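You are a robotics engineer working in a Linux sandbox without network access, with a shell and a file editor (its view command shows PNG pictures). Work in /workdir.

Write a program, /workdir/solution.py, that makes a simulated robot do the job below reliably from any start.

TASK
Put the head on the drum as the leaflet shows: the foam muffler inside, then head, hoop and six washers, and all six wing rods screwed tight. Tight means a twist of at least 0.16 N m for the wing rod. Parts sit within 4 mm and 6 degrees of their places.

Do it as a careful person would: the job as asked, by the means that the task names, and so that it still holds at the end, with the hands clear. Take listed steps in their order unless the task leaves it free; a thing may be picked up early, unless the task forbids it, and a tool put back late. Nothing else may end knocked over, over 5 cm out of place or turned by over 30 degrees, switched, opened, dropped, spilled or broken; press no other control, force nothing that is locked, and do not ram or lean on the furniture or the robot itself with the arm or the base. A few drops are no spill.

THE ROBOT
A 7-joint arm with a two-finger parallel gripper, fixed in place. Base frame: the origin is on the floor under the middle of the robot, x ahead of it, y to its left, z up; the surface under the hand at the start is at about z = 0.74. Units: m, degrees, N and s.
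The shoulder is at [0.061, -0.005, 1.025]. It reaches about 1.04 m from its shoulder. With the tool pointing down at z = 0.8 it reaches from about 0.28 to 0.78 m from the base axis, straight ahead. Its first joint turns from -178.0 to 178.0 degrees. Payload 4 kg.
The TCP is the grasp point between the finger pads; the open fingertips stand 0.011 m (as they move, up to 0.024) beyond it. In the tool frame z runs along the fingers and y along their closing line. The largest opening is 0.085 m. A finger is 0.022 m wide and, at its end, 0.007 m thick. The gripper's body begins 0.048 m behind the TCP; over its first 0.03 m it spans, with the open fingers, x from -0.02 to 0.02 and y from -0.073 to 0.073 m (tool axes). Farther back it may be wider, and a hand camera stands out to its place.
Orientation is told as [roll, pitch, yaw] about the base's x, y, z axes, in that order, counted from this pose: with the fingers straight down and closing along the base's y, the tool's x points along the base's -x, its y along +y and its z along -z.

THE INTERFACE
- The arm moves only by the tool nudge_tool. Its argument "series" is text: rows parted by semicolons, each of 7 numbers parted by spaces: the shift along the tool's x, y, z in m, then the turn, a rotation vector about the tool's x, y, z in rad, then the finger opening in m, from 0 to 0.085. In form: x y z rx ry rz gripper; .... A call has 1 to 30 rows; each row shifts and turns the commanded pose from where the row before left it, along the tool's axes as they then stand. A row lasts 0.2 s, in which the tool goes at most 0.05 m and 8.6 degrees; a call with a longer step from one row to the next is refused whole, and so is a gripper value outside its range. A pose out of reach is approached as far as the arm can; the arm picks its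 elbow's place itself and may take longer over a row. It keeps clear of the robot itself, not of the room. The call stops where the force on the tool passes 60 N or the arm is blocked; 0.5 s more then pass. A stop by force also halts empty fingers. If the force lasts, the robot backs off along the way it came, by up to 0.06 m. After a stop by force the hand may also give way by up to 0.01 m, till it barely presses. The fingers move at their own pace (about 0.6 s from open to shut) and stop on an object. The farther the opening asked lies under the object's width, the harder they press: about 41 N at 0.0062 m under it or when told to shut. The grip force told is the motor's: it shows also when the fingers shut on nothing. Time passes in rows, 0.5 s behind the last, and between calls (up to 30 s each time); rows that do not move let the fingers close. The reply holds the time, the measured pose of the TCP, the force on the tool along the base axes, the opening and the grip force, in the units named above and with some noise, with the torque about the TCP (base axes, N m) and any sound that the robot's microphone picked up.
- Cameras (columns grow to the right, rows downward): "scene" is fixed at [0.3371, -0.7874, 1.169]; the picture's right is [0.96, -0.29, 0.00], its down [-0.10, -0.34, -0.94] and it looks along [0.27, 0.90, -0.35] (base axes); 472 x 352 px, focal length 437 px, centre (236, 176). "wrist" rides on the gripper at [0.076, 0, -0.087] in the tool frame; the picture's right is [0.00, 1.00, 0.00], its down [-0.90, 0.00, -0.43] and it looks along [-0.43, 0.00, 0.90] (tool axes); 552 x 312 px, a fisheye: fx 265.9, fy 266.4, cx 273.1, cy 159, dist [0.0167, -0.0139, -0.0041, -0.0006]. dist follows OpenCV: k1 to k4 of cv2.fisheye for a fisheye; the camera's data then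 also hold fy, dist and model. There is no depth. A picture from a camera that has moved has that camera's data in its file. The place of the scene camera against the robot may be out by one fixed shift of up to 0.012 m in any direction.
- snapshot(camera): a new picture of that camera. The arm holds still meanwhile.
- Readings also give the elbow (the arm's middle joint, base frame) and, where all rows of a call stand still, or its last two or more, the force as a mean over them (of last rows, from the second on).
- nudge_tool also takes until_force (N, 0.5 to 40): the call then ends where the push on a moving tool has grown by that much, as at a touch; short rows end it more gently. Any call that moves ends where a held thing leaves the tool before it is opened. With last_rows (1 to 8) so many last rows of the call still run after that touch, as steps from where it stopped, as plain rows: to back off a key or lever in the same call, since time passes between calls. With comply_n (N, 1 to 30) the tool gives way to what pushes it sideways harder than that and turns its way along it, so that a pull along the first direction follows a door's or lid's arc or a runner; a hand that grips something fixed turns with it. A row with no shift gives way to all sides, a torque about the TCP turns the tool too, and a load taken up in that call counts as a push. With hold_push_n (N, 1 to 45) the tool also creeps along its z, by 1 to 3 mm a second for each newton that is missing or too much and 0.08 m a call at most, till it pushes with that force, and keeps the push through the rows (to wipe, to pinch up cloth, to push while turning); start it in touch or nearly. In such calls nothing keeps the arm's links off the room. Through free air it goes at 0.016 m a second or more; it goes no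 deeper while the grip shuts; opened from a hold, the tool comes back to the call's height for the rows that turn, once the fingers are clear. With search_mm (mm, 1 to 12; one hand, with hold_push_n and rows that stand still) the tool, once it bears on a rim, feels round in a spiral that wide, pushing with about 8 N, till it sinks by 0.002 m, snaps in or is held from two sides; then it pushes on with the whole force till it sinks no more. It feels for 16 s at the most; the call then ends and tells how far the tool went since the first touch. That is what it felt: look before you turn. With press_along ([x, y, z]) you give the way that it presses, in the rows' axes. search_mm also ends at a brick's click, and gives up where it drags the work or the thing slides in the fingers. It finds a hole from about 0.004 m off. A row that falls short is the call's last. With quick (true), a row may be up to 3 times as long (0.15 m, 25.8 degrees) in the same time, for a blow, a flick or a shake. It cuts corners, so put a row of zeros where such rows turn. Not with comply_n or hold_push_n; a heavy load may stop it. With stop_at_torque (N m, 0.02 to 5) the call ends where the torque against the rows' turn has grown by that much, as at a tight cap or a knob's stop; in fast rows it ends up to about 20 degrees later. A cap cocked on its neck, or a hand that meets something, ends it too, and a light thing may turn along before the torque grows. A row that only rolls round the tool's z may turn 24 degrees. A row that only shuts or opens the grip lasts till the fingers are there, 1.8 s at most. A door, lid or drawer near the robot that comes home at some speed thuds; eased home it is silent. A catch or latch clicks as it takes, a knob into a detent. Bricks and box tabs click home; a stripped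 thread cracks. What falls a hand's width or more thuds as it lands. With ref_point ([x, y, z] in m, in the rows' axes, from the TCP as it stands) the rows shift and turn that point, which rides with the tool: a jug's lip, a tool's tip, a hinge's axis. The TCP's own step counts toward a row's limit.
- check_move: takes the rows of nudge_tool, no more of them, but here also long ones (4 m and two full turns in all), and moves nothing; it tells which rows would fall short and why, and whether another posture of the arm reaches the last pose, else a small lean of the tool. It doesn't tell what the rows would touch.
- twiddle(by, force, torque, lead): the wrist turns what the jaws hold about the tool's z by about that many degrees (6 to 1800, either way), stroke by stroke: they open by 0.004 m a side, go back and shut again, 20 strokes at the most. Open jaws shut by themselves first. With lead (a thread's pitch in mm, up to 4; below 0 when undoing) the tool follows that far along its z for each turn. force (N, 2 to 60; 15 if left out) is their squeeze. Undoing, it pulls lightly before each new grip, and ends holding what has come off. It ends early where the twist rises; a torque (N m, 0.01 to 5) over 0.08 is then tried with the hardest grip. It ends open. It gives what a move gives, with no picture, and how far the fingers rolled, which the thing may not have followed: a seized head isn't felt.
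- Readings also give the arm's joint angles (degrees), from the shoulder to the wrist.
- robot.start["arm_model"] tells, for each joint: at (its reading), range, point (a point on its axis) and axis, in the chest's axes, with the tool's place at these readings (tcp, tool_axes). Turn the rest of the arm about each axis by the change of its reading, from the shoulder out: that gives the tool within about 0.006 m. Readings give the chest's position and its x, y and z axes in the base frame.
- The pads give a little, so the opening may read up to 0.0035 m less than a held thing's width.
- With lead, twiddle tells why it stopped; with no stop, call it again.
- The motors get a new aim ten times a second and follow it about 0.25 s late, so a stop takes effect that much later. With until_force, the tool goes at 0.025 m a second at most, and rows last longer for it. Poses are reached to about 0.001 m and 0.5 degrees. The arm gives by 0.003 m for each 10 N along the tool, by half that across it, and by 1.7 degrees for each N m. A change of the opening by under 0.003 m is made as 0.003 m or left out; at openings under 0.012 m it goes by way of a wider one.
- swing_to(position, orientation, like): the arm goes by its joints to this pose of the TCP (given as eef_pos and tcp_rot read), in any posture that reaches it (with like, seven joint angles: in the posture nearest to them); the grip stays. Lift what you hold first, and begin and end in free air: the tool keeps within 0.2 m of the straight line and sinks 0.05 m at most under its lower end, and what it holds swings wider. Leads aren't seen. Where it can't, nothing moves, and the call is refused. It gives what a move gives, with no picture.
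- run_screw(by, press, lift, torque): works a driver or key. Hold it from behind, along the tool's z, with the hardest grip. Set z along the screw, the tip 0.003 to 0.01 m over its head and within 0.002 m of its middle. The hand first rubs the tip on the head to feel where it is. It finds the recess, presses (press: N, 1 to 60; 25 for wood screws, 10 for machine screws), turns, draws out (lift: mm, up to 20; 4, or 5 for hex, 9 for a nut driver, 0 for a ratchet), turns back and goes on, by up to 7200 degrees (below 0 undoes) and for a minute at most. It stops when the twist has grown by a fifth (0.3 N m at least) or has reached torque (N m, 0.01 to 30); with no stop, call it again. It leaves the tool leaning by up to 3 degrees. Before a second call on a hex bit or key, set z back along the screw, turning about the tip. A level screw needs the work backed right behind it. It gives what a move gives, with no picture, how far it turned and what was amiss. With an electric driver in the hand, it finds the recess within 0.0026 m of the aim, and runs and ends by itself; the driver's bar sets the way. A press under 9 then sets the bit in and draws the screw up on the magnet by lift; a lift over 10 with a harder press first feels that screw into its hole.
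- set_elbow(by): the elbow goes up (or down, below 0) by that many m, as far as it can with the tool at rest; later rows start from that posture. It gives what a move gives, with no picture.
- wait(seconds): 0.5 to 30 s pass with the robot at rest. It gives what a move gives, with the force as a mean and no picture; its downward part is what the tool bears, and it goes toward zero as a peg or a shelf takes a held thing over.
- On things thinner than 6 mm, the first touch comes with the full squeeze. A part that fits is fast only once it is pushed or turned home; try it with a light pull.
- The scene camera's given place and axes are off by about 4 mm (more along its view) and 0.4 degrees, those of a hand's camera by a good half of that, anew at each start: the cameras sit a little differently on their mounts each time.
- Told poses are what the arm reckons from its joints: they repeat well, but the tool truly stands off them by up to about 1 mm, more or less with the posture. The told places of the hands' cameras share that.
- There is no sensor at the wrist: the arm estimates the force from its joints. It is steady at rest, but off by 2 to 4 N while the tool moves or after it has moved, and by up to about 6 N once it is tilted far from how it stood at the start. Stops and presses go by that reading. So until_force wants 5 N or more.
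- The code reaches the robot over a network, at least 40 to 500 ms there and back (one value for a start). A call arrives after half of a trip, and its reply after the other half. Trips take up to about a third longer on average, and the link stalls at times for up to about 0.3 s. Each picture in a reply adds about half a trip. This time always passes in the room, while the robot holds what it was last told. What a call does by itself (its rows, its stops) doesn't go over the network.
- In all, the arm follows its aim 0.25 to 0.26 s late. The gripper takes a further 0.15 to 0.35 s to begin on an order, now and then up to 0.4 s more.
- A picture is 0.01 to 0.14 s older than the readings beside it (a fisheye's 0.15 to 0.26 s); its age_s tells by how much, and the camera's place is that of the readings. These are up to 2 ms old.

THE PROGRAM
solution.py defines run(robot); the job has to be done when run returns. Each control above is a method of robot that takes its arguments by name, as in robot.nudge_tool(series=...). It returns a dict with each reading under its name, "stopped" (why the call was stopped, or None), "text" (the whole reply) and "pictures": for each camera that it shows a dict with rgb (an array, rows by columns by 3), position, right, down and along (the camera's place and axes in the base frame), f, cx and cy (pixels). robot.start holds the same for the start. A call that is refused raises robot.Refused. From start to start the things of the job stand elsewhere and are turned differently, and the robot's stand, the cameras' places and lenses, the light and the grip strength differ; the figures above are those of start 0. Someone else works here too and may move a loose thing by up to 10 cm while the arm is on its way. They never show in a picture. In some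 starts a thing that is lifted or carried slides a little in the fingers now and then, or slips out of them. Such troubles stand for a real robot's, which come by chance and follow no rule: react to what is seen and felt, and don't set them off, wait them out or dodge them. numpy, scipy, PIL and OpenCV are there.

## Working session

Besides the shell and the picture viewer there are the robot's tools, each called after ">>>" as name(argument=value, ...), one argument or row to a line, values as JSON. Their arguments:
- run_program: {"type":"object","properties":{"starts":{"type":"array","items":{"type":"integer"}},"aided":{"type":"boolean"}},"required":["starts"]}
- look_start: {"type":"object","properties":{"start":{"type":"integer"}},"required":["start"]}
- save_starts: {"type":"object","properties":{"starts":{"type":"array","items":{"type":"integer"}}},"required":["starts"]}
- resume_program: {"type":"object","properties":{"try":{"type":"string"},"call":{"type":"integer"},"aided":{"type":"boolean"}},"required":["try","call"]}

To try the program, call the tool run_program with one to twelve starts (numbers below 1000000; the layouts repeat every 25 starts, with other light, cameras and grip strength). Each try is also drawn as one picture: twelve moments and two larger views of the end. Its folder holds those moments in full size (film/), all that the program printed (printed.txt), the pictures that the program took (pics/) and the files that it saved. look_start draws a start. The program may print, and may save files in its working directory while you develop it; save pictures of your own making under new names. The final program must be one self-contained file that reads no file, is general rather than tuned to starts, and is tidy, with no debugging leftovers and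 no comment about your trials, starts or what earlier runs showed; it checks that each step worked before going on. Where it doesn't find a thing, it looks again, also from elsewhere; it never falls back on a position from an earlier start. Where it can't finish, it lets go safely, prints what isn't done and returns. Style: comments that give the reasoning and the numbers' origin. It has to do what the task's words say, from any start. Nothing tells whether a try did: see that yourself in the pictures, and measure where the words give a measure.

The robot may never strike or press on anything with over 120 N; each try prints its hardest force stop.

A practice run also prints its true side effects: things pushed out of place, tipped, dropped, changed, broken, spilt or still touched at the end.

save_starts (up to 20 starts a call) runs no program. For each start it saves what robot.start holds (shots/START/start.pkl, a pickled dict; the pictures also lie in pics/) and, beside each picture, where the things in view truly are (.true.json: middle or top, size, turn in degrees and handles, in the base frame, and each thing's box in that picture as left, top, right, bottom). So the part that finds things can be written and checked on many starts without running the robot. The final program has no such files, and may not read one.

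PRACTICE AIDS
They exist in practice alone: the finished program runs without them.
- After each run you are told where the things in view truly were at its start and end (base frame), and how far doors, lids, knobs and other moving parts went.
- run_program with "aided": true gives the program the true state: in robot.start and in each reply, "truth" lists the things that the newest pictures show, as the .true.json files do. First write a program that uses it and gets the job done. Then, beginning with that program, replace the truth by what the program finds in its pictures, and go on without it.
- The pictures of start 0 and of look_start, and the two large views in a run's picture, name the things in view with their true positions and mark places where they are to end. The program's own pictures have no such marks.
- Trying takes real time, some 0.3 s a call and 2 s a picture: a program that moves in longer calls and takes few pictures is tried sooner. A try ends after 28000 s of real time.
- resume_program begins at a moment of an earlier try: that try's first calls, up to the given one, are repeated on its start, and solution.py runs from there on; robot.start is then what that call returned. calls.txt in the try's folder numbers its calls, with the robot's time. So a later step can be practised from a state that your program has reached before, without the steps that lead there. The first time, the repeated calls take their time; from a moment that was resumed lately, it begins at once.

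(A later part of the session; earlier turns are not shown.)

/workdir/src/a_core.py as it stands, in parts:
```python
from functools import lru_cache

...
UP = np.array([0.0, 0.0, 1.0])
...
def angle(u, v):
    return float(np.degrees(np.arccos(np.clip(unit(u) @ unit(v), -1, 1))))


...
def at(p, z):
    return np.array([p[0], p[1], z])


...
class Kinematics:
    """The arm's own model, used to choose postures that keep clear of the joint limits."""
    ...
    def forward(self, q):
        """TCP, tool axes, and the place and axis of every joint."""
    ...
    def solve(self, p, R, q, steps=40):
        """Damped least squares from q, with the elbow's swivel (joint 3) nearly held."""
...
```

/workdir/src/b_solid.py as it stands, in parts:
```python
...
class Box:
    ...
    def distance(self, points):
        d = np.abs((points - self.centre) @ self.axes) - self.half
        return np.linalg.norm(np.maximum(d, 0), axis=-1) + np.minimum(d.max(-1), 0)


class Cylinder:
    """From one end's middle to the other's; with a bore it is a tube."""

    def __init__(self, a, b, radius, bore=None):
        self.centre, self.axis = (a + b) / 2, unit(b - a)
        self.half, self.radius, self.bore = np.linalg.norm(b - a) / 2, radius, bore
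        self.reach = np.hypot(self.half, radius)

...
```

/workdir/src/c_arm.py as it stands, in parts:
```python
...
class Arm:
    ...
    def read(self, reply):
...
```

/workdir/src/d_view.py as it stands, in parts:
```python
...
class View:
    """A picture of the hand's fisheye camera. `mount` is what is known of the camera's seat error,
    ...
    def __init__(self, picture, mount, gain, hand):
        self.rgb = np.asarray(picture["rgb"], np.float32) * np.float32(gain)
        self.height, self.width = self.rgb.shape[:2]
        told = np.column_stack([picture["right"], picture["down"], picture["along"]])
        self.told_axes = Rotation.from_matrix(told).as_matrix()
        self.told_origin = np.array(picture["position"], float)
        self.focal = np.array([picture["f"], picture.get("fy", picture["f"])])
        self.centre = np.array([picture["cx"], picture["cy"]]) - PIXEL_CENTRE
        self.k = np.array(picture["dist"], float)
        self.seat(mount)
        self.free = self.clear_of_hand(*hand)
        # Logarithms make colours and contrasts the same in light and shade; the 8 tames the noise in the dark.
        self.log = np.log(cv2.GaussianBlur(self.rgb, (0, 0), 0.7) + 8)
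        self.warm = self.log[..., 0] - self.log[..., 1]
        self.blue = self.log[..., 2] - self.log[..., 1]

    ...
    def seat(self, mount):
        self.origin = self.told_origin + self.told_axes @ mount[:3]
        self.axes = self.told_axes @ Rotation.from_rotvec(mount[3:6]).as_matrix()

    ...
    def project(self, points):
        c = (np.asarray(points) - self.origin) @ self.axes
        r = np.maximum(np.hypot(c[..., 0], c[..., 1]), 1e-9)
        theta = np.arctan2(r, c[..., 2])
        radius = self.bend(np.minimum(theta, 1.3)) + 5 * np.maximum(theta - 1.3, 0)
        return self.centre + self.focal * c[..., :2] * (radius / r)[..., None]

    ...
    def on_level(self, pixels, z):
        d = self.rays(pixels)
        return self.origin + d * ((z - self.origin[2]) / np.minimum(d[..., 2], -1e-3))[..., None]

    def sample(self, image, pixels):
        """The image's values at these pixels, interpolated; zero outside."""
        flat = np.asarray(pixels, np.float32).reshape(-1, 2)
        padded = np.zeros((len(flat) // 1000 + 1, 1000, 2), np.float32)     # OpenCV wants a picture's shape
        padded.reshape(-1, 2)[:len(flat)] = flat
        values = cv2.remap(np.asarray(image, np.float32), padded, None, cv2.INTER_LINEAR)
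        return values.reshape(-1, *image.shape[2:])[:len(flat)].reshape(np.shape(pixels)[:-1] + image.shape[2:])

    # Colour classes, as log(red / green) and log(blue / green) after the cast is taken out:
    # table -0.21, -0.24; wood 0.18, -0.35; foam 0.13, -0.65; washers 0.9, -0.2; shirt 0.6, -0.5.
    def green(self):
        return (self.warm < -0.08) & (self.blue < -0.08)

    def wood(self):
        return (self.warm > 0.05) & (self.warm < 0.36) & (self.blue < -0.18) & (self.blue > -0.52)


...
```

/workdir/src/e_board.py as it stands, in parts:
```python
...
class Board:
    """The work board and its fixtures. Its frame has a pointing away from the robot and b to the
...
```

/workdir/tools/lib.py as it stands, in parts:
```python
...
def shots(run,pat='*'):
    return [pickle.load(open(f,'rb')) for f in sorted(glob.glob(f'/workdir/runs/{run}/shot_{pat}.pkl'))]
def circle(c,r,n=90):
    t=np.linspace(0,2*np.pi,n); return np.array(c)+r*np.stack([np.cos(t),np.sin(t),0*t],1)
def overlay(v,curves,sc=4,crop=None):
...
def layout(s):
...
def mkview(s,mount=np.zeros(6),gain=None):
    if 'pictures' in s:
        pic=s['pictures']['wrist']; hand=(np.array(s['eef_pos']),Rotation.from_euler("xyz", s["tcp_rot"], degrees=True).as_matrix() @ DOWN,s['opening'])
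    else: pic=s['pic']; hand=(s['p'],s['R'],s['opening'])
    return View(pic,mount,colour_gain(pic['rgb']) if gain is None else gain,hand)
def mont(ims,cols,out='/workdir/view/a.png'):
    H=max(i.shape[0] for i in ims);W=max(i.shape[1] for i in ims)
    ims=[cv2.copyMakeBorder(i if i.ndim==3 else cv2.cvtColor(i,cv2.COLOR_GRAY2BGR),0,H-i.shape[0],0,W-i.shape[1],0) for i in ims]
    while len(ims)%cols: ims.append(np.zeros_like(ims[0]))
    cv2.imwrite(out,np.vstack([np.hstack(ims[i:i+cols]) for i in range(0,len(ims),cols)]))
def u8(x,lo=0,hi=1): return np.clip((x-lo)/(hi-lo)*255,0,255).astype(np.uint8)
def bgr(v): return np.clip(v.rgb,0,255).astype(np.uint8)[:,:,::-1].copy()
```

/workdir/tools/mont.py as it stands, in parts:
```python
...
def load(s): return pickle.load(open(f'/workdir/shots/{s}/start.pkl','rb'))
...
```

```bash
cd /workdir; cat > /tmp/a.py <<'E'
import sys; sys.path.insert(0,'/workdir/tools')
from lib import *
ims=[]
for r in [100,102,106,108,114,121]:
    o,y,g=pickle.load(open(f'/workdir/runs/020_start{r}/board.pkl','rb'))
    s=shots(f'020_start{r}','*cal')[1]; v=mkview(s,gain=g)
    c=(slice(60,140),slice(190,340))
    z=lambda im: cv2.resize(im[c],None,fx=3.5,fy=3.5,interpolation=cv2.INTER_NEAREST)
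    ims+=[z(bgr(v)),z(u8(v.warm,0,1)),z(u8(v.blue,-.6,.1))]
mont(ims,3)
E
python3 /tmp/a.py
```

```text
(no output)
```

View /workdir/view/a.png

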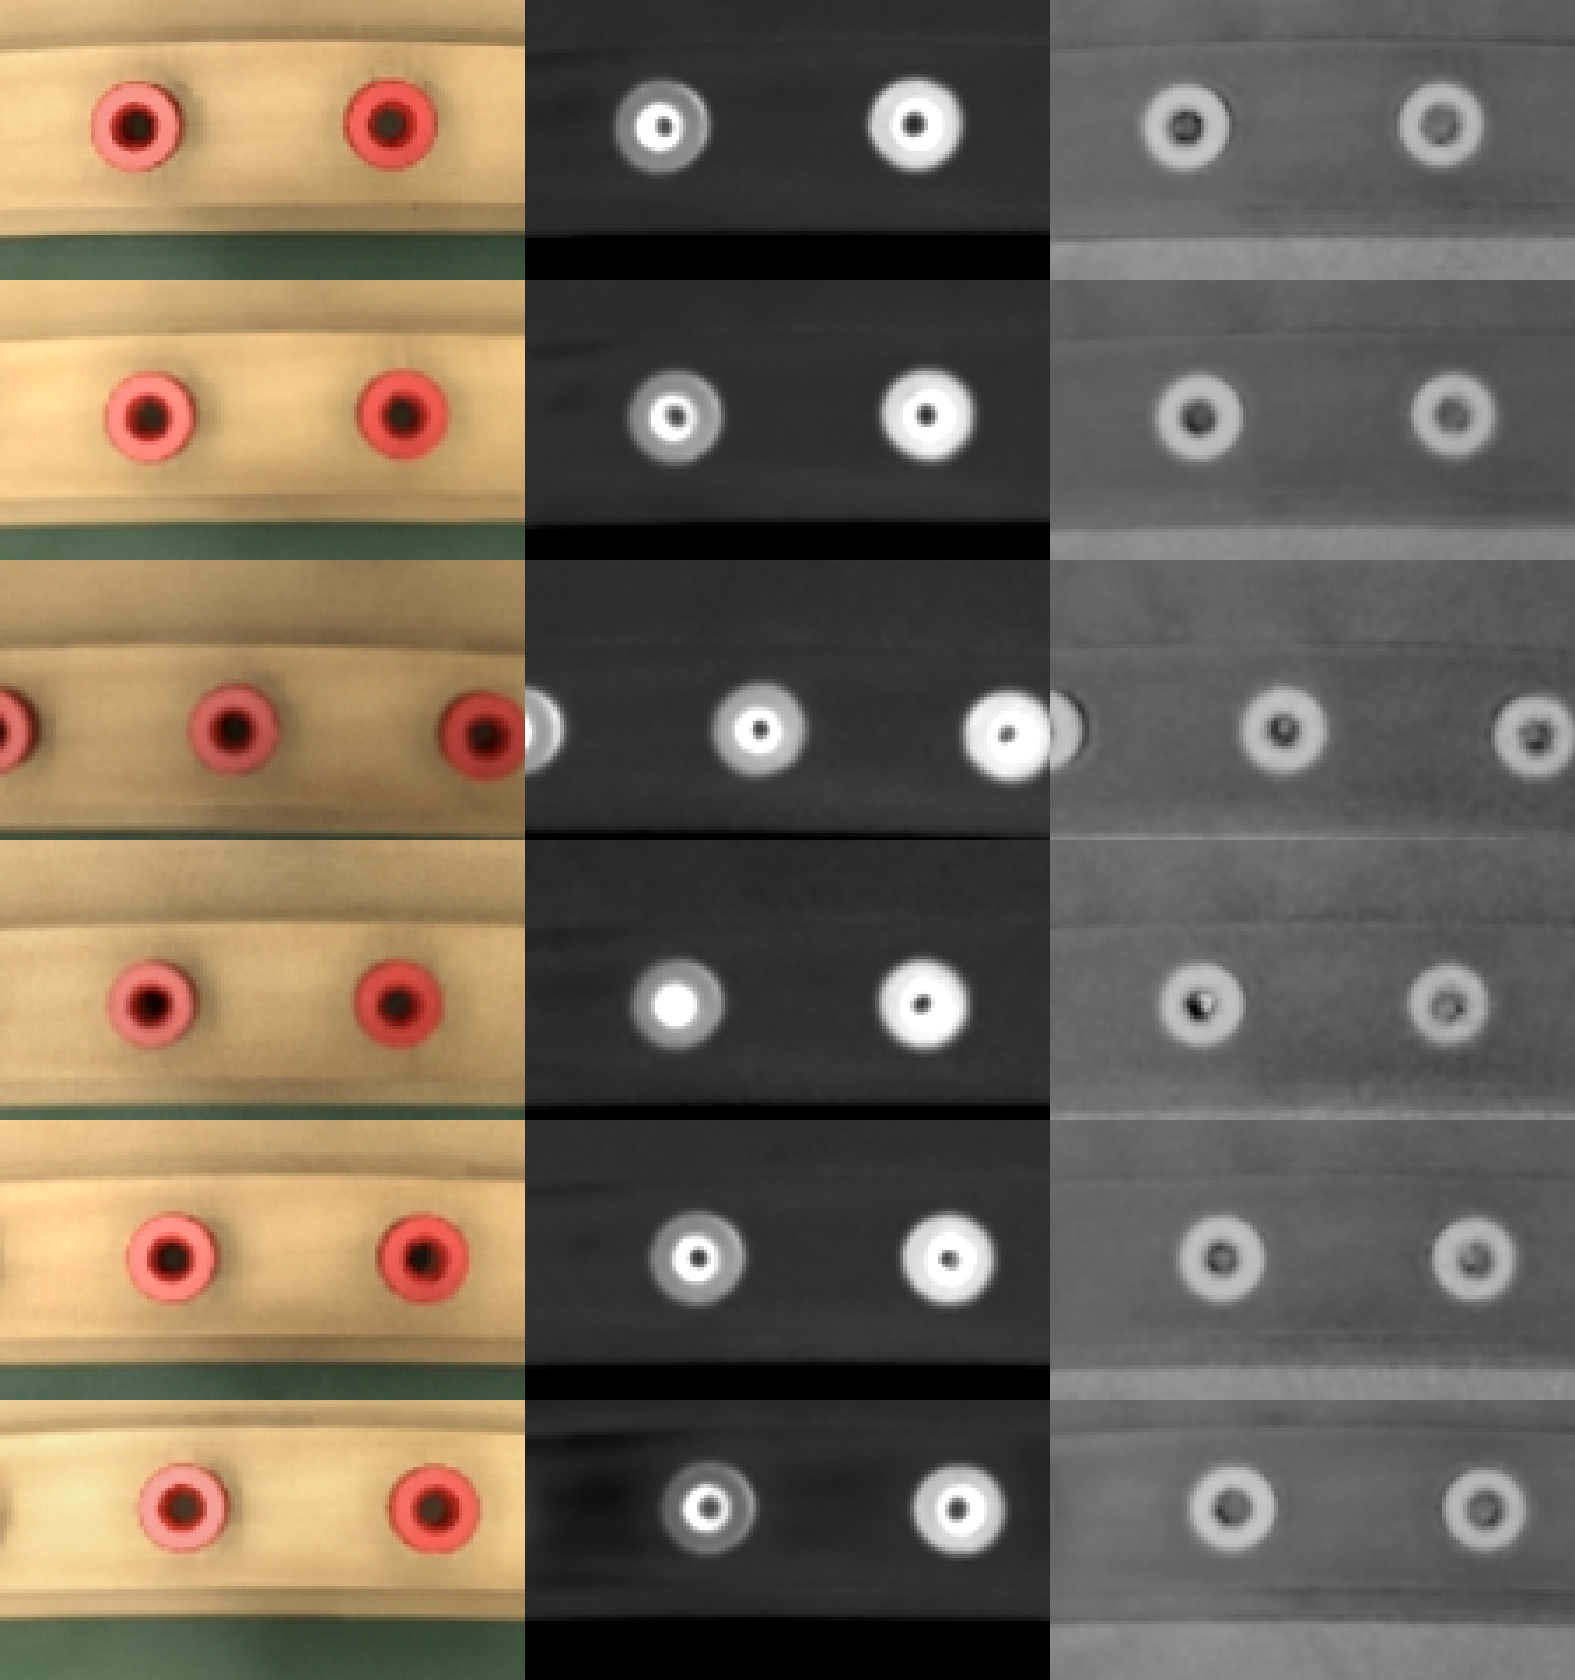

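```bash
cd /workdir; cat > /tmp/a.py <<'E'
import sys; sys.path.insert(0,'/workdir/tools')
from lib import *
ims=[]
for r,k in [(100,0),(102,0),(102,3),(106,2),(108,0),(114,1),(121,0),(124,1),(115,0),(116,2),(120,1),(105,1)]:
    o,y,g=pickle.load(open(f'/workdir/runs/020_start{r}/board.pkl','rb'))
    s=shots(f'020_start{r}','*close')[k]; v=mkview(s,gain=g)
    c=(slice(15,145),slice(175,355))
    z=lambda im: cv2.resize(im[c],None,fx=2.4,fy=2.4,interpolation=cv2.INTER_CUBIC)
    d=v.blue+.26+.244*(v.warm+.23)
    ims+=[z(bgr(v)),z(u8(d,-.05,.35))]
mont(ims,4)
E
python3 /tmp/a.py
```

```text
(no output)
```

View /workdir/view/a.png

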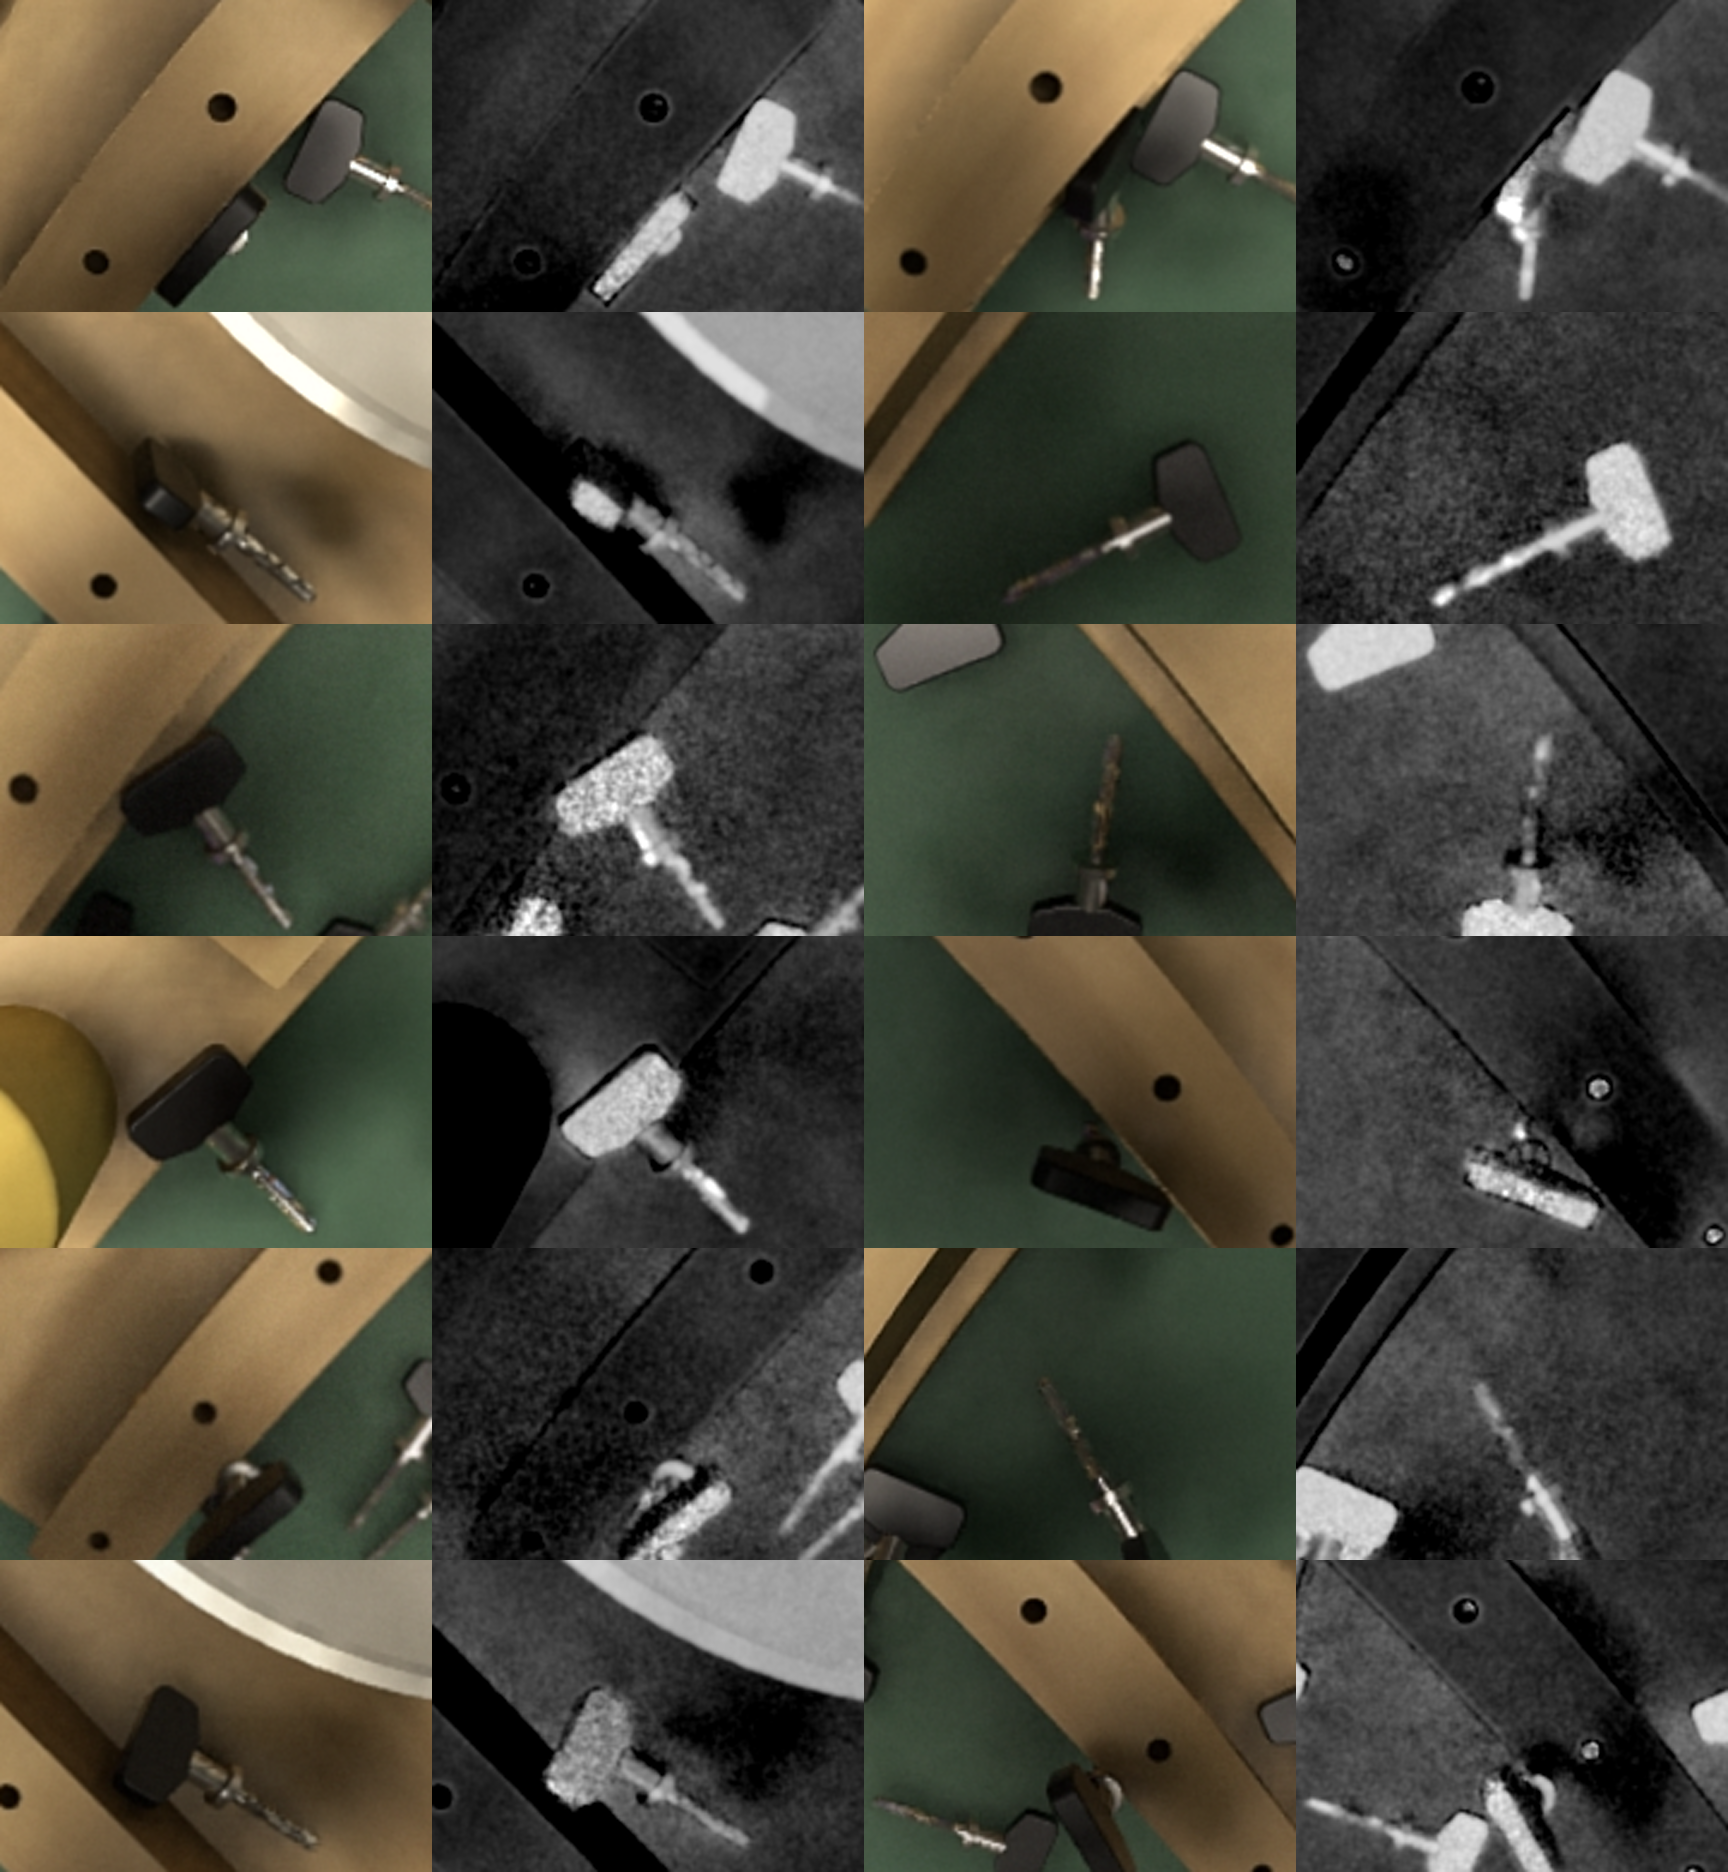

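```bash
cd /workdir; cat > src/f_fit.py <<'E'


# ---------------------------------------------------------------------------- fitting shapes to pictures

def ring(radius, z=0.0, centre=(0.0, 0.0), n=24):
    t = np.arange(n) * 2 * np.pi / n
    return np.column_stack([centre[0] + radius * np.cos(t), centre[1] + radius * np.sin(t), np.full(n, z)])


def barrel(radius, low, high, n=24):
    return np.vstack([ring(radius, low, n=n), ring(radius, high, n=n)])


def outline(view, parts, p, R, solid):
    """Points along the outlines of convex parts, in the body's frame, with their outward normals in
    the picture. Of a solid body only the common outline of all parts is kept."""
    hulls, points, normals, owner = [], [], [], []
    for k, part in enumerate(parts):
        pixels = view.project(p + part @ R.T)
        order = cv2.convexHull(pixels.astype(np.float32), returnPoints=False).ravel()
        order = np.append(order, order[0])
        sides = np.diff(pixels[order], axis=0)
        lengths = np.hypot(*sides.T) + 1e-9
        outward = sides[:, ::-1] * [1, -1] / lengths[:, None]
        hulls.append((outward, (outward * pixels[order[:-1]]).sum(1)))
        walked = np.cumsum(lengths)
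        marks = np.linspace(0, walked[-1], int(np.clip(walked[-1] / 2.5, 8, 120)), endpoint=False)
        i = np.searchsorted(walked, marks, side="right")
        back = ((walked[i] - marks) / lengths[i])[:, None]
        points.append(part[order[i]] * back + part[order[i + 1]] * (1 - back))
        normals.append(outward[i])
        owner.append(np.full(len(i), k))
    points, normals, owner = np.vstack(points), np.vstack(normals), np.concatenate(owner)
    world = p + points @ R.T
    pixels = view.project(world)
    keep = view.shows(world, pixels)
    if solid:
        for k, (outward, offsets) in enumerate(hulls):
            keep &= (owner == k) | (((pixels + 1.5 * normals) @ outward.T - offsets).max(1) > 0)
    return points[keep], normals[keep]


def edges_near(view, paint, pixels, normals, span):
    """For each outline point, how far out along its normal the clearest edge lies, and how clear it is
    (0 to 1). A paint of one channel is high inside the body; of several, any change counts."""
    steps = np.arange(-span - 1, span + 1.1, 0.5)
    profile = view.sample(paint, pixels[:, None] + normals[:, None] * steps[:, None])
    drop = profile[:, :-4] - profile[:, 4:]
    drop = np.maximum(drop, 0) if drop.ndim == 2 else np.linalg.norm(drop, axis=-1)
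    steps = steps[2:-2]
    peaks = np.zeros(drop.shape, bool)
    peaks[:, 1:-1] = (drop[:, 1:-1] >= drop[:, :-2]) & (drop[:, 1:-1] > drop[:, 2:])
    merit = peaks * drop / (drop + 0.25) * np.exp(-0.5 * (steps / span) ** 2)
    i, rows = np.clip(merit.argmax(1), 1, len(steps) - 2), np.arange(len(drop))
    before, top, after = drop[rows, i - 1], drop[rows, i], drop[rows, i + 1]
    fine = 0.25 * (after - before) / np.maximum(2 * top - before - after, 1e-6)
    return steps[i] + np.clip(fine, -0.25, 0.25), peaks[rows, i] * np.clip(top / 0.15 - 0.4, 0, 1)


def fit(views, paint, parts, p, R, play, spans=(5, 3, 2, 2), solid=True):
    """Pulls a body's outline onto the edges in the pictures. `paint` names the channel to look in; `play`
    is how far the guess may be out along and about the base axes (m, degrees; 0 holds it).
    Gives the pose and the share of the visible outline that lies on an edge."""
    scale = np.r_[play[:3], np.radians(play[3:])]
    x, share = np.zeros(6), 0.0

    def pose(x):
        return p + x[:3] * scale[:3], Rotation.from_rotvec(x[3:] * scale[3:]).as_matrix() @ R

    for span in spans:
        here, axes = pose(x)
        slopes, misses, clear = [], [], []
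        for view in views:
            points, normals = outline(view, parts, here, axes, solid)
            if not len(points):
                continue
            arms = points @ axes.T
            pixels = view.project(here + arms)
            miss, clearness = edges_near(view, getattr(view, paint), pixels, normals, span)
            push = np.stack([((view.project(here + arms + 1e-4 * e) - pixels) * normals).sum(1) / 1e-4
                             for e in np.eye(3)], 1)
            slopes.append(np.hstack([push, np.cross(arms, push)]) * scale)
            misses.append(miss)
            clear.append(clearness)
        if sum(map(len, misses)) < 8:
            return p, R, 0.0
        J, miss, clear = np.vstack(slopes), np.concatenate(misses), np.concatenate(clear)
        step = np.zeros(6)
        for width in span * np.array([2.0, 0.8, 0.5, 0.35, 0.3]):
            # Neighbouring points err together, so each counts as if it were a few pixels unsure.
            weight = 0.3 * clear / (1 + ((miss - J @ step) / width) ** 2) ** 2
            step = np.linalg.solve(J.T @ (J * weight[:, None]) + np.eye(6), J.T @ (weight * miss) - x)
        x = x + step
        share = np.mean(clear * (np.abs(miss - J @ step) < 1))
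    return (*pose(x), share)
E
python3 - <<'E'
import re
s=open('/workdir/src/d_view.py').read()
s=s.replace('''    # Colour classes,''','''    def shows(self, points, pixels):
        """Which of the points are in the picture, and hidden neither by the hand nor by the fixtures."""
        seen = self.sample(self.free, pixels) > 0.5
        for solid in self.screens:
            seen &= ~solid.crossed(self.origin, points)
        return seen

    # Colour classes,''')
s=s.replace('''        self.seat(mount)
        self.free''','''        self.seat(mount)
        self.screens = []
        self.free''')
s=s.replace('''    def green(self):''','''    @cached_property
    def red(self):
        return np.minimum(self.warm + self.blue, 0.45) * (self.blue < 0.2)

    @cached_property
    def colour(self):
        return np.dstack([self.log[..., 1], 2 * self.warm, 2 * self.blue])

    def green(self):''')
open('/workdir/src/d_view.py','w').write(s)
s=open('/workdir/src/a_core.py').read()
s=s.replace("import lru_cache","import cached_property, lru_cache")
open('/workdir/src/a_core.py','w').write(s)
s=open('/workdir/src/b_solid.py').read()
s=s.replace('''np.minimum(d.max(-1), 0)

''','''np.minimum(d.max(-1), 0)

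    def crossed(self, eye, points):
        """Whether the sight lines from the eye to the points pass through the box."""
        start, way = (eye - self.centre) @ self.axes, (points - eye) @ self.axes + 1e-12
        a, b = (-self.half - start) / way, (self.half - start) / way
        enter = np.minimum(a, b).max(-1)
        return (enter < np.maximum(a, b).min(-1)) & (enter > 0) & (enter < 0.985)

''',1)
open('/workdir/src/b_solid.py','w').write(s)
E
cat > /tmp/cal2.py <<'E'
import sys; sys.path.insert(0,'/workdir/tools')
from lib import *
import time
WASHER=[barrel(0.008,-0.0045,0.0045)]
def red_spots(view,z):
    m=ndimage.binary_fill_holes((view.red>0.12)&(view.warm>0.25)&(view.free>0))
    n,lab,stats,cen=cv2.connectedComponentsWithStats(m.astype(np.uint8))
    out=[]
    for st,c in zip(stats[1:],cen[1:]):
        p=view.on_level(c,z); r=0.008*view.focal[0]/np.linalg.norm(p-view.origin)
        if 0.7<st[4]/(np.pi*r*r)<1.9:
            p,_,share=fit([view],'red',WASHER,p,np.eye(3),[.003,.003,0,0,0,0],(3,2))
            edge=view.project(p+ring(.010))
            if share>0.6 and view.sample(view.free,edge).min()>0.5: out.append(p)
    return out
for r in [100,101,102,105,106,108,114,115,116,120,121,124]:
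    o,y,g=pickle.load(open(f'/workdir/runs/020_start{r}/board.pkl','rb'))
    B=Board(*o[:2],y); O,Y,_=layout(r); T=Board(*O[:2],Y)
    S=shots(f'020_start{r}','*cal'); V=[mkview(s,gain=g) for s in S]
    t0=time.time(); obs=[]
    for v in V:
        for p in red_spots(v,.7745):
            d=[np.linalg.norm((p-w)[:2]) for w in B.washer_seats]; k=int(np.argmin(d))
            if d[k]<.022: obs.append((v,k,v.project(p)))
    def res(x):
        for v in V: v.seat(x[:6]*sg)
        b=Board(o[0]+x[6]*.01,o[1]+x[7]*.01,y+x[8])
        return np.r_[np.concatenate([(v.project(at(b.washer_seats[k],.7745))-u)/.3 for v,k,u in obs]),x[:6],x[6:]*.1]
    sg=np.r_[.002,.002,.003,np.radians([.25]*3)]
    f=least_squares(res,np.zeros(9),loss='soft_l1'); x=f.x; res(x)
    b=Board(o[0]+x[6]*.01,o[1]+x[7]*.01,y+x[8])
    print(r,len(obs),'mount',(x[:3]*sg[:3]*1000).round(1),np.degrees(x[3:6]*sg[3:]).round(2),'rms px %.2f'%(np.sqrt(np.mean(f.fun[:-9]**2))*.3),'err washers',((b.washer_seats[3]-T.washer_seats[3])*1000).round(1)[:2],'yaw %.2f'%(b.yaw-Y),'rack',((b.rack_holes[3]-T.rack_holes[3])*1000).round(1)[:2],'%.2fs'%(time.time()-t0))
    np.save(f'/workdir/runs/020_start{r}/mount.npy',x[:6]*sg)
E
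python3 /tmp/cal2.py
```

```text
100 15 mount [ 2.  -0.5  3.9] [-0.07  0.09  0.01] rms px 0.11 err washers [0.7 0.3] yaw 0.20 rack [-1.5  0.3] 0.10s
101 15 mount [-1.1 -2.4  1.4] [0.1  0.15 0.04] rms px 0.15 err washers [-0.8 -0.4] yaw -0.47 rack [ 4.4 -0.5] 0.08s
102 15 mount [-0.6  0.7  4.6] [0.13 0.2  0.02] rms px 0.16 err washers [ 0.1 -0.4] yaw 0.14 rack [-1.4 -0.4] 0.09s
105 15 mount [ 0.3 -1.2  1.3] [-0.02 -0.03 -0.02] rms px 0.13 err washers [0.7 0.5] yaw -0.10 rack [1.5 1.3] 0.08s
106 15 mount [-1.9 -0.3  4. ] [ 0.36 -0.06 -0.02] rms px 0.14 err washers [ 0.5 -0.3] yaw 0.22 rack [-1.2  1.4] 0.08s
108 13 mount [1.4 0.  0.8] [-0.04  0.12  0.03] rms px 0.31 err washers [ 0.7 -0.1] yaw -0.08 rack [ 1.6 -0.1] 0.07s
114 14 mount [-0.8  0.5  2.8] [0.08 0.08 0.02] rms px 0.16 err washers [-0.8  0.4] yaw -0.04 rack [-0.3  0.4] 0.07s
115 16 mount [-1.2 -1.9  0.8] [-0.12  0.19  0.05] rms px 0.25 err washers [-1.  -0.1] yaw 0.08 rack [-1.9 -0.1] 0.08s
116 16 mount [-0.  -2.1  1.7] [ 0.35 -0.07 -0.04] rms px 0.20 err washers [-0.1 -0.8] yaw 0.24 rack [-2.7 -0.8] 0.08s
120 15 mount [ 1.  -0.6 -0.9] [ 0.12 -0.19 -0.02] rms px 0.27 err washers [-0.7 -0.7] yaw 0.09 rack [-1.6 -0.7] 0.07s
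121 13 mount [-3.2  0.3  2.1] [ 0.24 -0.12 -0.02] rms px 0.16 err washers [-0.2 -0.6] yaw 0.00 rack [-0.2 -0.6] 0.07s
124 14 mount [0.9 0.9 4.5] [ 0.09 -0.06 -0.02] rms px 0.16 err washers [0.3 0.5] yaw -0.15 rack [1.9 0.5] 0.07s
```

```bash
cd /workdir; cat > /tmp/cal3.py <<'E'
exec(open('/tmp/cal2.py').read().split('for r in [100')[0])
View.dark=property(lambda s:-s.log[...,1])
for r in [100,101,102,105,106,108,114,115,116,120,121,124]:
    o,y,g=pickle.load(open(f'/workdir/runs/020_start{r}/board.pkl','rb'))
    O,Y,_=layout(r); T=Board(*O[:2],Y); m0=np.load(f'/workdir/runs/020_start{r}/mount.npy')
    S=shots(f'020_start{r}','*'); V=[mkview(s,m0,gain=g) for s in S]
    obs=[]
    for v in V:
        v.f0=v.focal.copy(); v.c0=v.centre.copy()
        for p in red_spots(v,.7745):
            d=[np.linalg.norm((p-w)[:2]) for w in T.washer_seats]; k=int(np.argmin(d))
            if d[k]<.01: obs.append((v,0,at(T.washer_seats[k],.7745),v.project(p)))
        for h in T.rack_holes:
            if angle(v.origin-h,UP)>40: continue
            p,_,share=fit([v],'dark',[ring(.0028)],h,np.eye(3),[.003,.003,0,0,0,0],(4,2,2))
            if share>.85 and v.sample(v.free,v.project(h+ring(.005))).min()>.5: obs.append((v,1,h,v.project(p)))
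    sg=np.r_[.002,.002,.003,np.radians([.25]*3)]
    for mode in range(3):
      def res(x):
        for v in V: v.seat(x[:6]*sg); v.focal=v.f0*(1+x[6]*.01*(mode==2))
        return np.r_[np.concatenate([(v.project(h+UP*x[7+k]*.001*(mode>0))-u)/.3 for v,k,h,u in obs]),x[:6]*.3,x[6:]*.01]
      f=least_squares(res,np.zeros(9),loss='soft_l1'); x=f.x
      print(r,len(obs),'mount',(x[:3]*sg[:3]*1000).round(1),np.degrees(x[3:6]*sg[3:]).round(2),'rms px %.2f'%(np.sqrt(np.mean(f.fun[:-9]**2))*.3),x[6:].round(2))
E
python3 /tmp/cal3.py
```

```text
100 45 mount [ 2.5 -1.4  3. ] [-0.29  0.04  0.36] rms px 0.88 [0. 0. 0.]
100 45 mount [ 2.2  2.1 -0.7] [0.29 0.09 0.29] rms px 0.82 [-0.    4.32  5.02]
100 45 mount [3.  2.6 1.3] [ 0.41 -0.14  0.25] rms px 0.76 [-1.07  4.94  5.15]
101 47 mount [-0.3 -3.5  1. ] [-0.23 -0.13 -0.52] rms px 1.08 [0. 0. 0.]
101 47 mount [-1.1 -2.8 -0.1] [-0.22  0.11 -0.55] rms px 0.95 [-0.    2.82 -0.02]
101 47 mount [-1.9 -3.4 -2.6] [-0.36  0.36 -0.52] rms px 0.94 [1.17 2.27 0.39]
102 50 mount [-0.8 -0.2  3.9] [-0.24  0.16  0.17] rms px 0.56 [0. 0. 0.]
102 50 mount [-1.3  1.   1.9] [-0.11  0.33  0.15] rms px 0.42 [-0.    3.68  1.73]
102 50 mount [-1.3  0.9  1.8] [-0.12  0.35  0.16] rms px 0.42 [0.09 3.58 1.72]
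105 42 mount [-0.1 -1.6  1.2] [-0.17  0.07  0.09] rms px 0.70 [0. 0. 0.]
105 42 mount [-0.3  1.6 -2.6] [ 0.28  0.13 -0.04] rms px 0.53 [-0.    4.44  4.42]
105 42 mount [-0.   1.7 -2.2] [ 0.29  0.05 -0.06] rms px 0.53 [-0.23  4.64  4.53]
106 30 mount [-1.2 -1.4  3.7] [-0.05 -0.32  0.22] rms px 0.55 [0. 0. 0.]
106 30 mount [-1.7  1.   0.3] [ 0.28 -0.16  0.14] rms px 0.43 [0.   4.61 3.99]
106 30 mount [-1.4  1.1  0.8] [ 0.32 -0.23  0.13] rms px 0.41 [-0.3   4.91  4.02]
108 26 mount [1.8 0.4 0.1] [-0.11  0.01  0.06] rms px 0.63 [0. 0. 0.]
108 26 mount [ 1.3  3.2 -3.3] [0.35 0.2  0.02] rms px 0.49 [-0.    4.61  3.95]
108 26 mount [ 1.6  3.3 -2.8] [ 0.35  0.1  -0.02] rms px 0.48 [-0.34  5.08  4.05]
114 42 mount [ 0.5 -1.4  0.8] [-0.45 -0.39 -0.16] rms px 0.89 [0. 0. 0.]
114 42 mount [-0.1 -0.7 -0.6] [-0.39 -0.15 -0.18] rms px 0.73 [0.   3.22 0.74]
114 42 mount [-0.9 -0.8 -1.6] [-0.37  0.08 -0.13] rms px 0.70 [0.79 2.35 0.35]
115 32 mount [-0.4 -3.4  0.2] [-0.52 -0.19  0.02] rms px 0.81 [0. 0. 0.]
115 32 mount [-0.5 -5.   1.4] [-0.81 -0.15  0.09] rms px 0.72 [-0.   -0.77 -2.73]
115 32 mount [-1.6 -5.4 -0.4] [-0.87  0.19  0.14] rms px 0.64 [ 1.06 -1.45 -3.45]
116 50 mount [ 0.1 -3.8  2.1] [-0.26 -0.29  0.2 ] rms px 0.75 [0. 0. 0.]
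116 50 mount [-0.3 -4.3  1.8] [-0.43 -0.11  0.19] rms px 0.70 [-0.    1.8  -0.42]
116 50 mount [-0.8 -4.6  0.3] [-0.5   0.06  0.22] rms px 0.67 [ 0.89  1.08 -0.53]
120 43 mount [ 1.7 -2.4 -1.2] [-0.39 -0.55  0.03] rms px 0.66 [0. 0. 0.]
120 43 mount [ 1.4 -3.1 -0.8] [-0.54 -0.45  0.07] rms px 0.60 [ 0.    0.48 -1.11]
120 43 mount [ 0.3 -3.7 -2.3] [-0.62 -0.16  0.12] rms px 0.58 [ 1.06 -0.78 -1.77]
121 33 mount [-2.6 -1.5  0.9] [-0.37 -0.44  0.  ] rms px 0.52 [0. 0. 0.]
121 33 mount [-3.1 -0.7 -0.5] [-0.28 -0.25  0.  ] rms px 0.47 [0.   2.69 1.02]
121 33 mount [-3.6 -1.1 -1.4] [-0.35 -0.13 -0.  ] rms px 0.44 [0.69 1.48 0.68]
124 40 mount [2.1 0.4 3.1] [ 0.01 -0.34 -0.05] rms px 0.90 [0. 0. 0.]
124 40 mount [ 1.9  4.2 -1.2] [ 0.59 -0.28 -0.14] rms px 0.86 [-0.    5.21  5.23]
124 40 mount [2.7 4.4 1.5] [ 0.7  -0.53 -0.17] rms px 0.82 [-1.2   5.16  4.75]
```

```bash
cd /workdir; cat > /tmp/cal4.py <<'E'
exec(open('/tmp/cal2.py').read().split('for r in [100')[0])
View.dark=property(lambda s:-s.log[...,1])
ALL={}
for r in [100,101,102,105,106,108,114,115,116,120,121,124]:
    o,y,g=pickle.load(open(f'/workdir/runs/020_start{r}/board.pkl','rb'))
    O,Y,_=layout(r); T=Board(*O[:2],Y); m0=np.load(f'/workdir/runs/020_start{r}/mount.npy')
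    S=shots(f'020_start{r}','*'); V=[mkview(s,m0,gain=g) for s in S]
    kin=Kinematics(pickle.load(open(f'/workdir/shots/{r%25}/start.pkl','rb')))
    obs=[]
    for i,(v,s) in enumerate(zip(V,S)):
        v.o0=v.told_origin.copy(); v.a0=v.told_axes.copy(); _,_,v.jp,v.ja=kin.forward(s['q']); v.i=i; v.f0=v.focal.copy(); v.c0=v.centre.copy()
        for p in red_spots(v,.7745):
            d=[np.linalg.norm((p-w)[:2]) for w in T.washer_seats]; k=int(np.argmin(d))
            if d[k]<.01: obs.append((v,0,at(T.washer_seats[k],.7745),v.project(p)))
        for h in T.rack_holes:
            if angle(v.origin-h,UP)>40: continue
            p,_,share=fit([v],'dark',[ring(.0028)],h,np.eye(3),[.003,.003,0,0,0,0],(4,2,2))
            if share>.85 and v.sample(v.free,v.project(h+ring(.005))).min()>.5: obs.append((v,1,h,v.project(p)))
    sg=np.r_[.002,.002,.003,np.radians([.25]*3)]
    for mode in range(3):
      def res(x):
        for v in V:
            dq=np.radians(x[9:16])*.1
            v.told_origin=v.o0+dq@np.cross(v.ja,v.o0-v.jp); v.told_axes=Rotation.from_rotvec(dq@v.ja).as_matrix()@v.a0
            v.seat(x[:6]*sg); v.focal=v.f0*(1+x[6]*.01*(mode==2)); v.centre=v.c0+x[16:18]*(mode==2)
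        return np.r_[np.concatenate([(v.project(h+UP*x[7+k]*.001*(mode>0))-u)/.3 for v,k,h,u in obs]),x[:6]*.5,x[6:9]*.01,x[9:]*.5]
      f=least_squares(res,np.zeros(18),loss='soft_l1'); x=f.x
      print(r,len(obs),'mount',(x[:3]*sg[:3]*1000).round(1),np.degrees(x[3:6]*sg[3:]).round(2),'med px %.2f'%(np.median(np.abs(f.fun[:-18]))*.3*1.48),x[6:9].round(2),(x[9:16]*.1).round(2),x[16:].round(1))
E
python3 /tmp/cal4.py
```

```text
100 45 mount [ 2.3 -0.6  2.3] [-0.2  -0.02  0.17] med px 0.28 [-0.  0.  0.] [-0.04  0.15  0.04 -0.07  0.    0.08 -0.03] [0. 0.]
100 45 mount [ 2.1 -0.7  2. ] [-0.25  0.03  0.18] med px 0.23 [-0.    1.08  0.09] [-0.04  0.12  0.04 -0.07  0.02  0.12 -0.03] [0. 0.]
100 45 mount [ 2.1 -0.9  2.1] [-0.11 -0.07  0.17] med px 0.25 [ 0.02  0.92 -0.02] [-0.02  0.11  0.05 -0.07  0.03  0.12 -0.04] [-0.4 -0.7]
101 47 mount [-0.1 -1.5 -0.9] [ 0.06 -0.12 -0.45] med px 0.32 [ 0.  0. -0.] [ 0.07  0.28  0.01 -0.2  -0.05  0.02  0.06] [0. 0.]
101 47 mount [-0.6 -0.7 -2.4] [ 0.18  0.02 -0.42] med px 0.23 [0.   4.45 3.21] [ 0.05 -0.02 -0.04 -0.05  0.01  0.    0.07] [0. 0.]
101 47 mount [-0.6 -0.8 -2.4] [ 0.26 -0.06 -0.43] med px 0.24 [0.06 4.3  3.13] [ 0.07 -0.02 -0.03 -0.05  0.01  0.    0.06] [-0.4 -0.4]
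102 50 mount [-0.2  0.2  3.1] [-0.18  0.02  0.22] med px 0.29 [ 0. -0. -0.] [ 0.13  0.05  0.09  0.03  0.03 -0.09 -0.01] [0. 0.]
102 50 mount [-1.   1.5  1.1] [-0.01  0.26  0.2 ] med px 0.17 [-0.    4.16  2.41] [ 0.06 -0.    0.01  0.03  0.05 -0.04 -0.01] [0. 0.]
102 50 mount [-1.   1.4  1. ] [0.05 0.08 0.19] med px 0.19 [0.1  3.88 2.18] [ 0.08  0.01  0.02  0.02  0.06 -0.04 -0.02] [-0.9 -0.4]
105 42 mount [ 0.2 -2.1  0.8] [-0.33  0.   -0.07] med px 0.23 [-0.  0. -0.] [ 0.09 -0.08  0.09  0.19 -0.01 -0.1  -0.01] [0. 0.]
105 42 mount [ 0.1 -0.4 -1.5] [-0.04  0.02 -0.09] med px 0.24 [-0.    3.72  3.03] [ 0.08 -0.13  0.08  0.12  0.    0.02 -0.  ] [0. 0.]
105 42 mount [-0.2 -0.6 -2.4] [-0.04  0.13 -0.05] med px 0.22 [0.58 2.58 1.94] [ 0.12 -0.04  0.11  0.09  0.03  0.01  0.01] [ 0.1 -0.3]
106 30 mount [-1.3 -1.   3.3] [ 0.   -0.3   0.16] med px 0.32 [0. 0. 0.] [ 0.08  0.07  0.13  0.03 -0.02 -0.07 -0.04] [0. 0.]
106 30 mount [-1.7 -0.5  2.4] [ 0.05 -0.17  0.13] med px 0.24 [0.   2.05 0.96] [-0.01  0.04  0.03  0.04 -0.02 -0.04 -0.03] [0. 0.]
106 30 mount [-1.8 -1.2  2.4] [0.16 0.03 0.17] med px 0.27 [ 0.47  0.11 -0.48] [ 0.07  0.11  0.1   0.02  0.04 -0.06 -0.02] [ 0.9 -1.1]
108 26 mount [ 1.1  2.6 -2.7] [ 0.3   0.25 -0.11] med px 0.18 [ 0.  0. -0.] [-0.26  0.37 -0.21 -0.15 -0.14  0.04  0.03] [0. 0.]
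108 26 mount [ 1.   2.1 -2.9] [ 0.15  0.27 -0.08] med px 0.16 [0.   4.05 2.13] [-0.16  0.05 -0.15 -0.01 -0.03  0.07  0.03] [0. 0.]
108 26 mount [ 0.9  2.  -3. ] [ 0.07  0.43 -0.08] med px 0.17 [0.1  3.92 2.  ] [-0.16  0.04 -0.14 -0.01 -0.03  0.07  0.03] [0.6 0.3]
114 42 mount [ 0.1 -0.1  0.8] [-0.2  -0.19 -0.02] med px 0.34 [0. 0. 0.] [ 0.    0.16  0.03 -0.08 -0.01 -0.11 -0.01] [0. 0.]
114 42 mount [-0.4  0.2 -0.1] [-0.2  -0.05  0.03] med px 0.31 [0.   3.32 1.56] [-0.03 -0.04 -0.04  0.03  0.05 -0.14 -0.  ] [0. 0.]
114 42 mount [-0.9 -0.5 -0.8] [-0.32 -0.26  0.07] med px 0.27 [0.73 2.17 0.87] [ 0.07 -0.07  0.05  0.08  0.07 -0.18 -0.01] [-1.7  0. ]
115 32 mount [-1.2 -2.5 -0.1] [-0.39  0.08  0.05] med px 0.26 [-0. -0.  0.] [-0.24  0.07 -0.24 -0.07 -0.07 -0.08 -0.  ] [0. 0.]
115 32 mount [-1.2 -1.9 -1.4] [-0.35  0.1   0.04] med px 0.26 [0.   1.61 0.02] [-0.22  0.15 -0.23 -0.15 -0.04 -0.01 -0.01] [0. 0.]
115 32 mount [-1.8 -2.1 -2.6] [-0.59  0.1   0.1 ] med px 0.22 [ 0.56  1.11 -0.97] [-0.2   0.24 -0.21 -0.19 -0.03  0.01 -0.01] [-0.7  0.8]
116 50 mount [ 0.6 -2.2 -0.2] [ 0.07 -0.33  0.14] med px 0.24 [-0.  0.  0.] [-0.04  0.18 -0.09 -0.05 -0.1  -0.04 -0.03] [0. 0.]
116 50 mount [ 0.2 -2.  -1. ] [ 0.04 -0.2   0.13] med px 0.15 [-0.    2.27  0.58] [-0.07  0.16 -0.12 -0.06 -0.07 -0.01 -0.02] [0. 0.]
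116 50 mount [-0.1 -2.5 -1.2] [ 0.04 -0.31  0.14] med px 0.13 [ 0.36  1.5  -0.01] [-0.03  0.16 -0.09 -0.04 -0.05 -0.03 -0.03] [-0.8 -0.3]
120 43 mount [ 1.5 -1.4 -2.1] [-0.17 -0.43  0.08] med px 0.30 [-0.  0.  0.] [ 0.06  0.11  0.01 -0.02 -0.02 -0.09 -0.04] [0. 0.]
120 43 mount [ 1.2 -1.1 -2.6] [-0.14 -0.35  0.08] med px 0.30 [0.   1.51 0.54] [ 0.01  0.08 -0.03 -0.03 -0.02 -0.06 -0.03] [0. 0.]
120 43 mount [ 0.6 -2.  -3.1] [-0.19 -0.42  0.12] med px 0.28 [ 0.7   0.04 -0.48] [ 0.09  0.07  0.05  0.01 -0.02 -0.09 -0.03] [-1.1 -0.5]
121 33 mount [-2.9 -1.3  0.7] [-0.34 -0.33 -0.08] med px 0.35 [-0. -0.  0.] [-0.16 -0.02 -0.17  0.02 -0.05 -0.04 -0.03] [0. 0.]
121 33 mount [-3.1  0.5 -2. ] [-0.07 -0.25 -0.04] med px 0.30 [0.   4.25 2.99] [-0.1  -0.04 -0.14 -0.04  0.02  0.05 -0.01] [0. 0.]
121 33 mount [-3.3  0.2 -2.3] [-0.12 -0.3  -0.02] med px 0.30 [0.33 3.5  2.38] [-0.08  0.   -0.13 -0.06  0.05  0.05 -0.01] [-0.5 -0.1]
124 40 mount [1.5 0.5 3.2] [-0.12 -0.2  -0.29] med px 0.28 [ 0. -0.  0.] [-0.18  0.06 -0.02  0.03 -0.11 -0.07  0.02] [0. 0.]
124 40 mount [1.3 0.5 3. ] [-0.14 -0.13 -0.28] med px 0.25 [-0.    0.36 -0.53] [-0.21  0.11 -0.06  0.01 -0.1  -0.07  0.03] [0. 0.]
124 40 mount [1.2 0.4 2.8] [-0.15 -0.36 -0.28] med px 0.26 [ 0.1   0.41 -0.48] [-0.21  0.09 -0.06  0.03 -0.1  -0.08  0.01] [-1.2 -0. ]
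```

```bash
cd /workdir; cat > /tmp/a.py <<'E'
import sys; sys.path.insert(0,'/workdir/tools')
from lib import *
ims=[]
for r in [100,124]:
    o,y,g=pickle.load(open(f'/workdir/runs/020_start{r}/board.pkl','rb'))
    O,Y,_=layout(r); T=Board(*O[:2],Y); m0=np.load(f'/workdir/runs/020_start{r}/mount.npy')
    for i,k in [(1,0),(1,5),(0,0)]:
        v=mkview(shots(f'020_start{r}','*cal')[i],m0,g); w=T.washer_seats[k]
        p,_,sh=fit([v],'red',[barrel(0.008,-0.0045,0.0045)],at(w,.7745),np.eye(3),[.003,.003,0,0,0,0],(3,2))
        u=v.project(p)
        ims.append(overlay(v,[circle(at(p,.779),.008,30),circle(at(p,.770),.008,30)],12,(*u,42,36)))
mont(ims,3)
E
python3 /tmp/a.py
```

```text
(no output)
```

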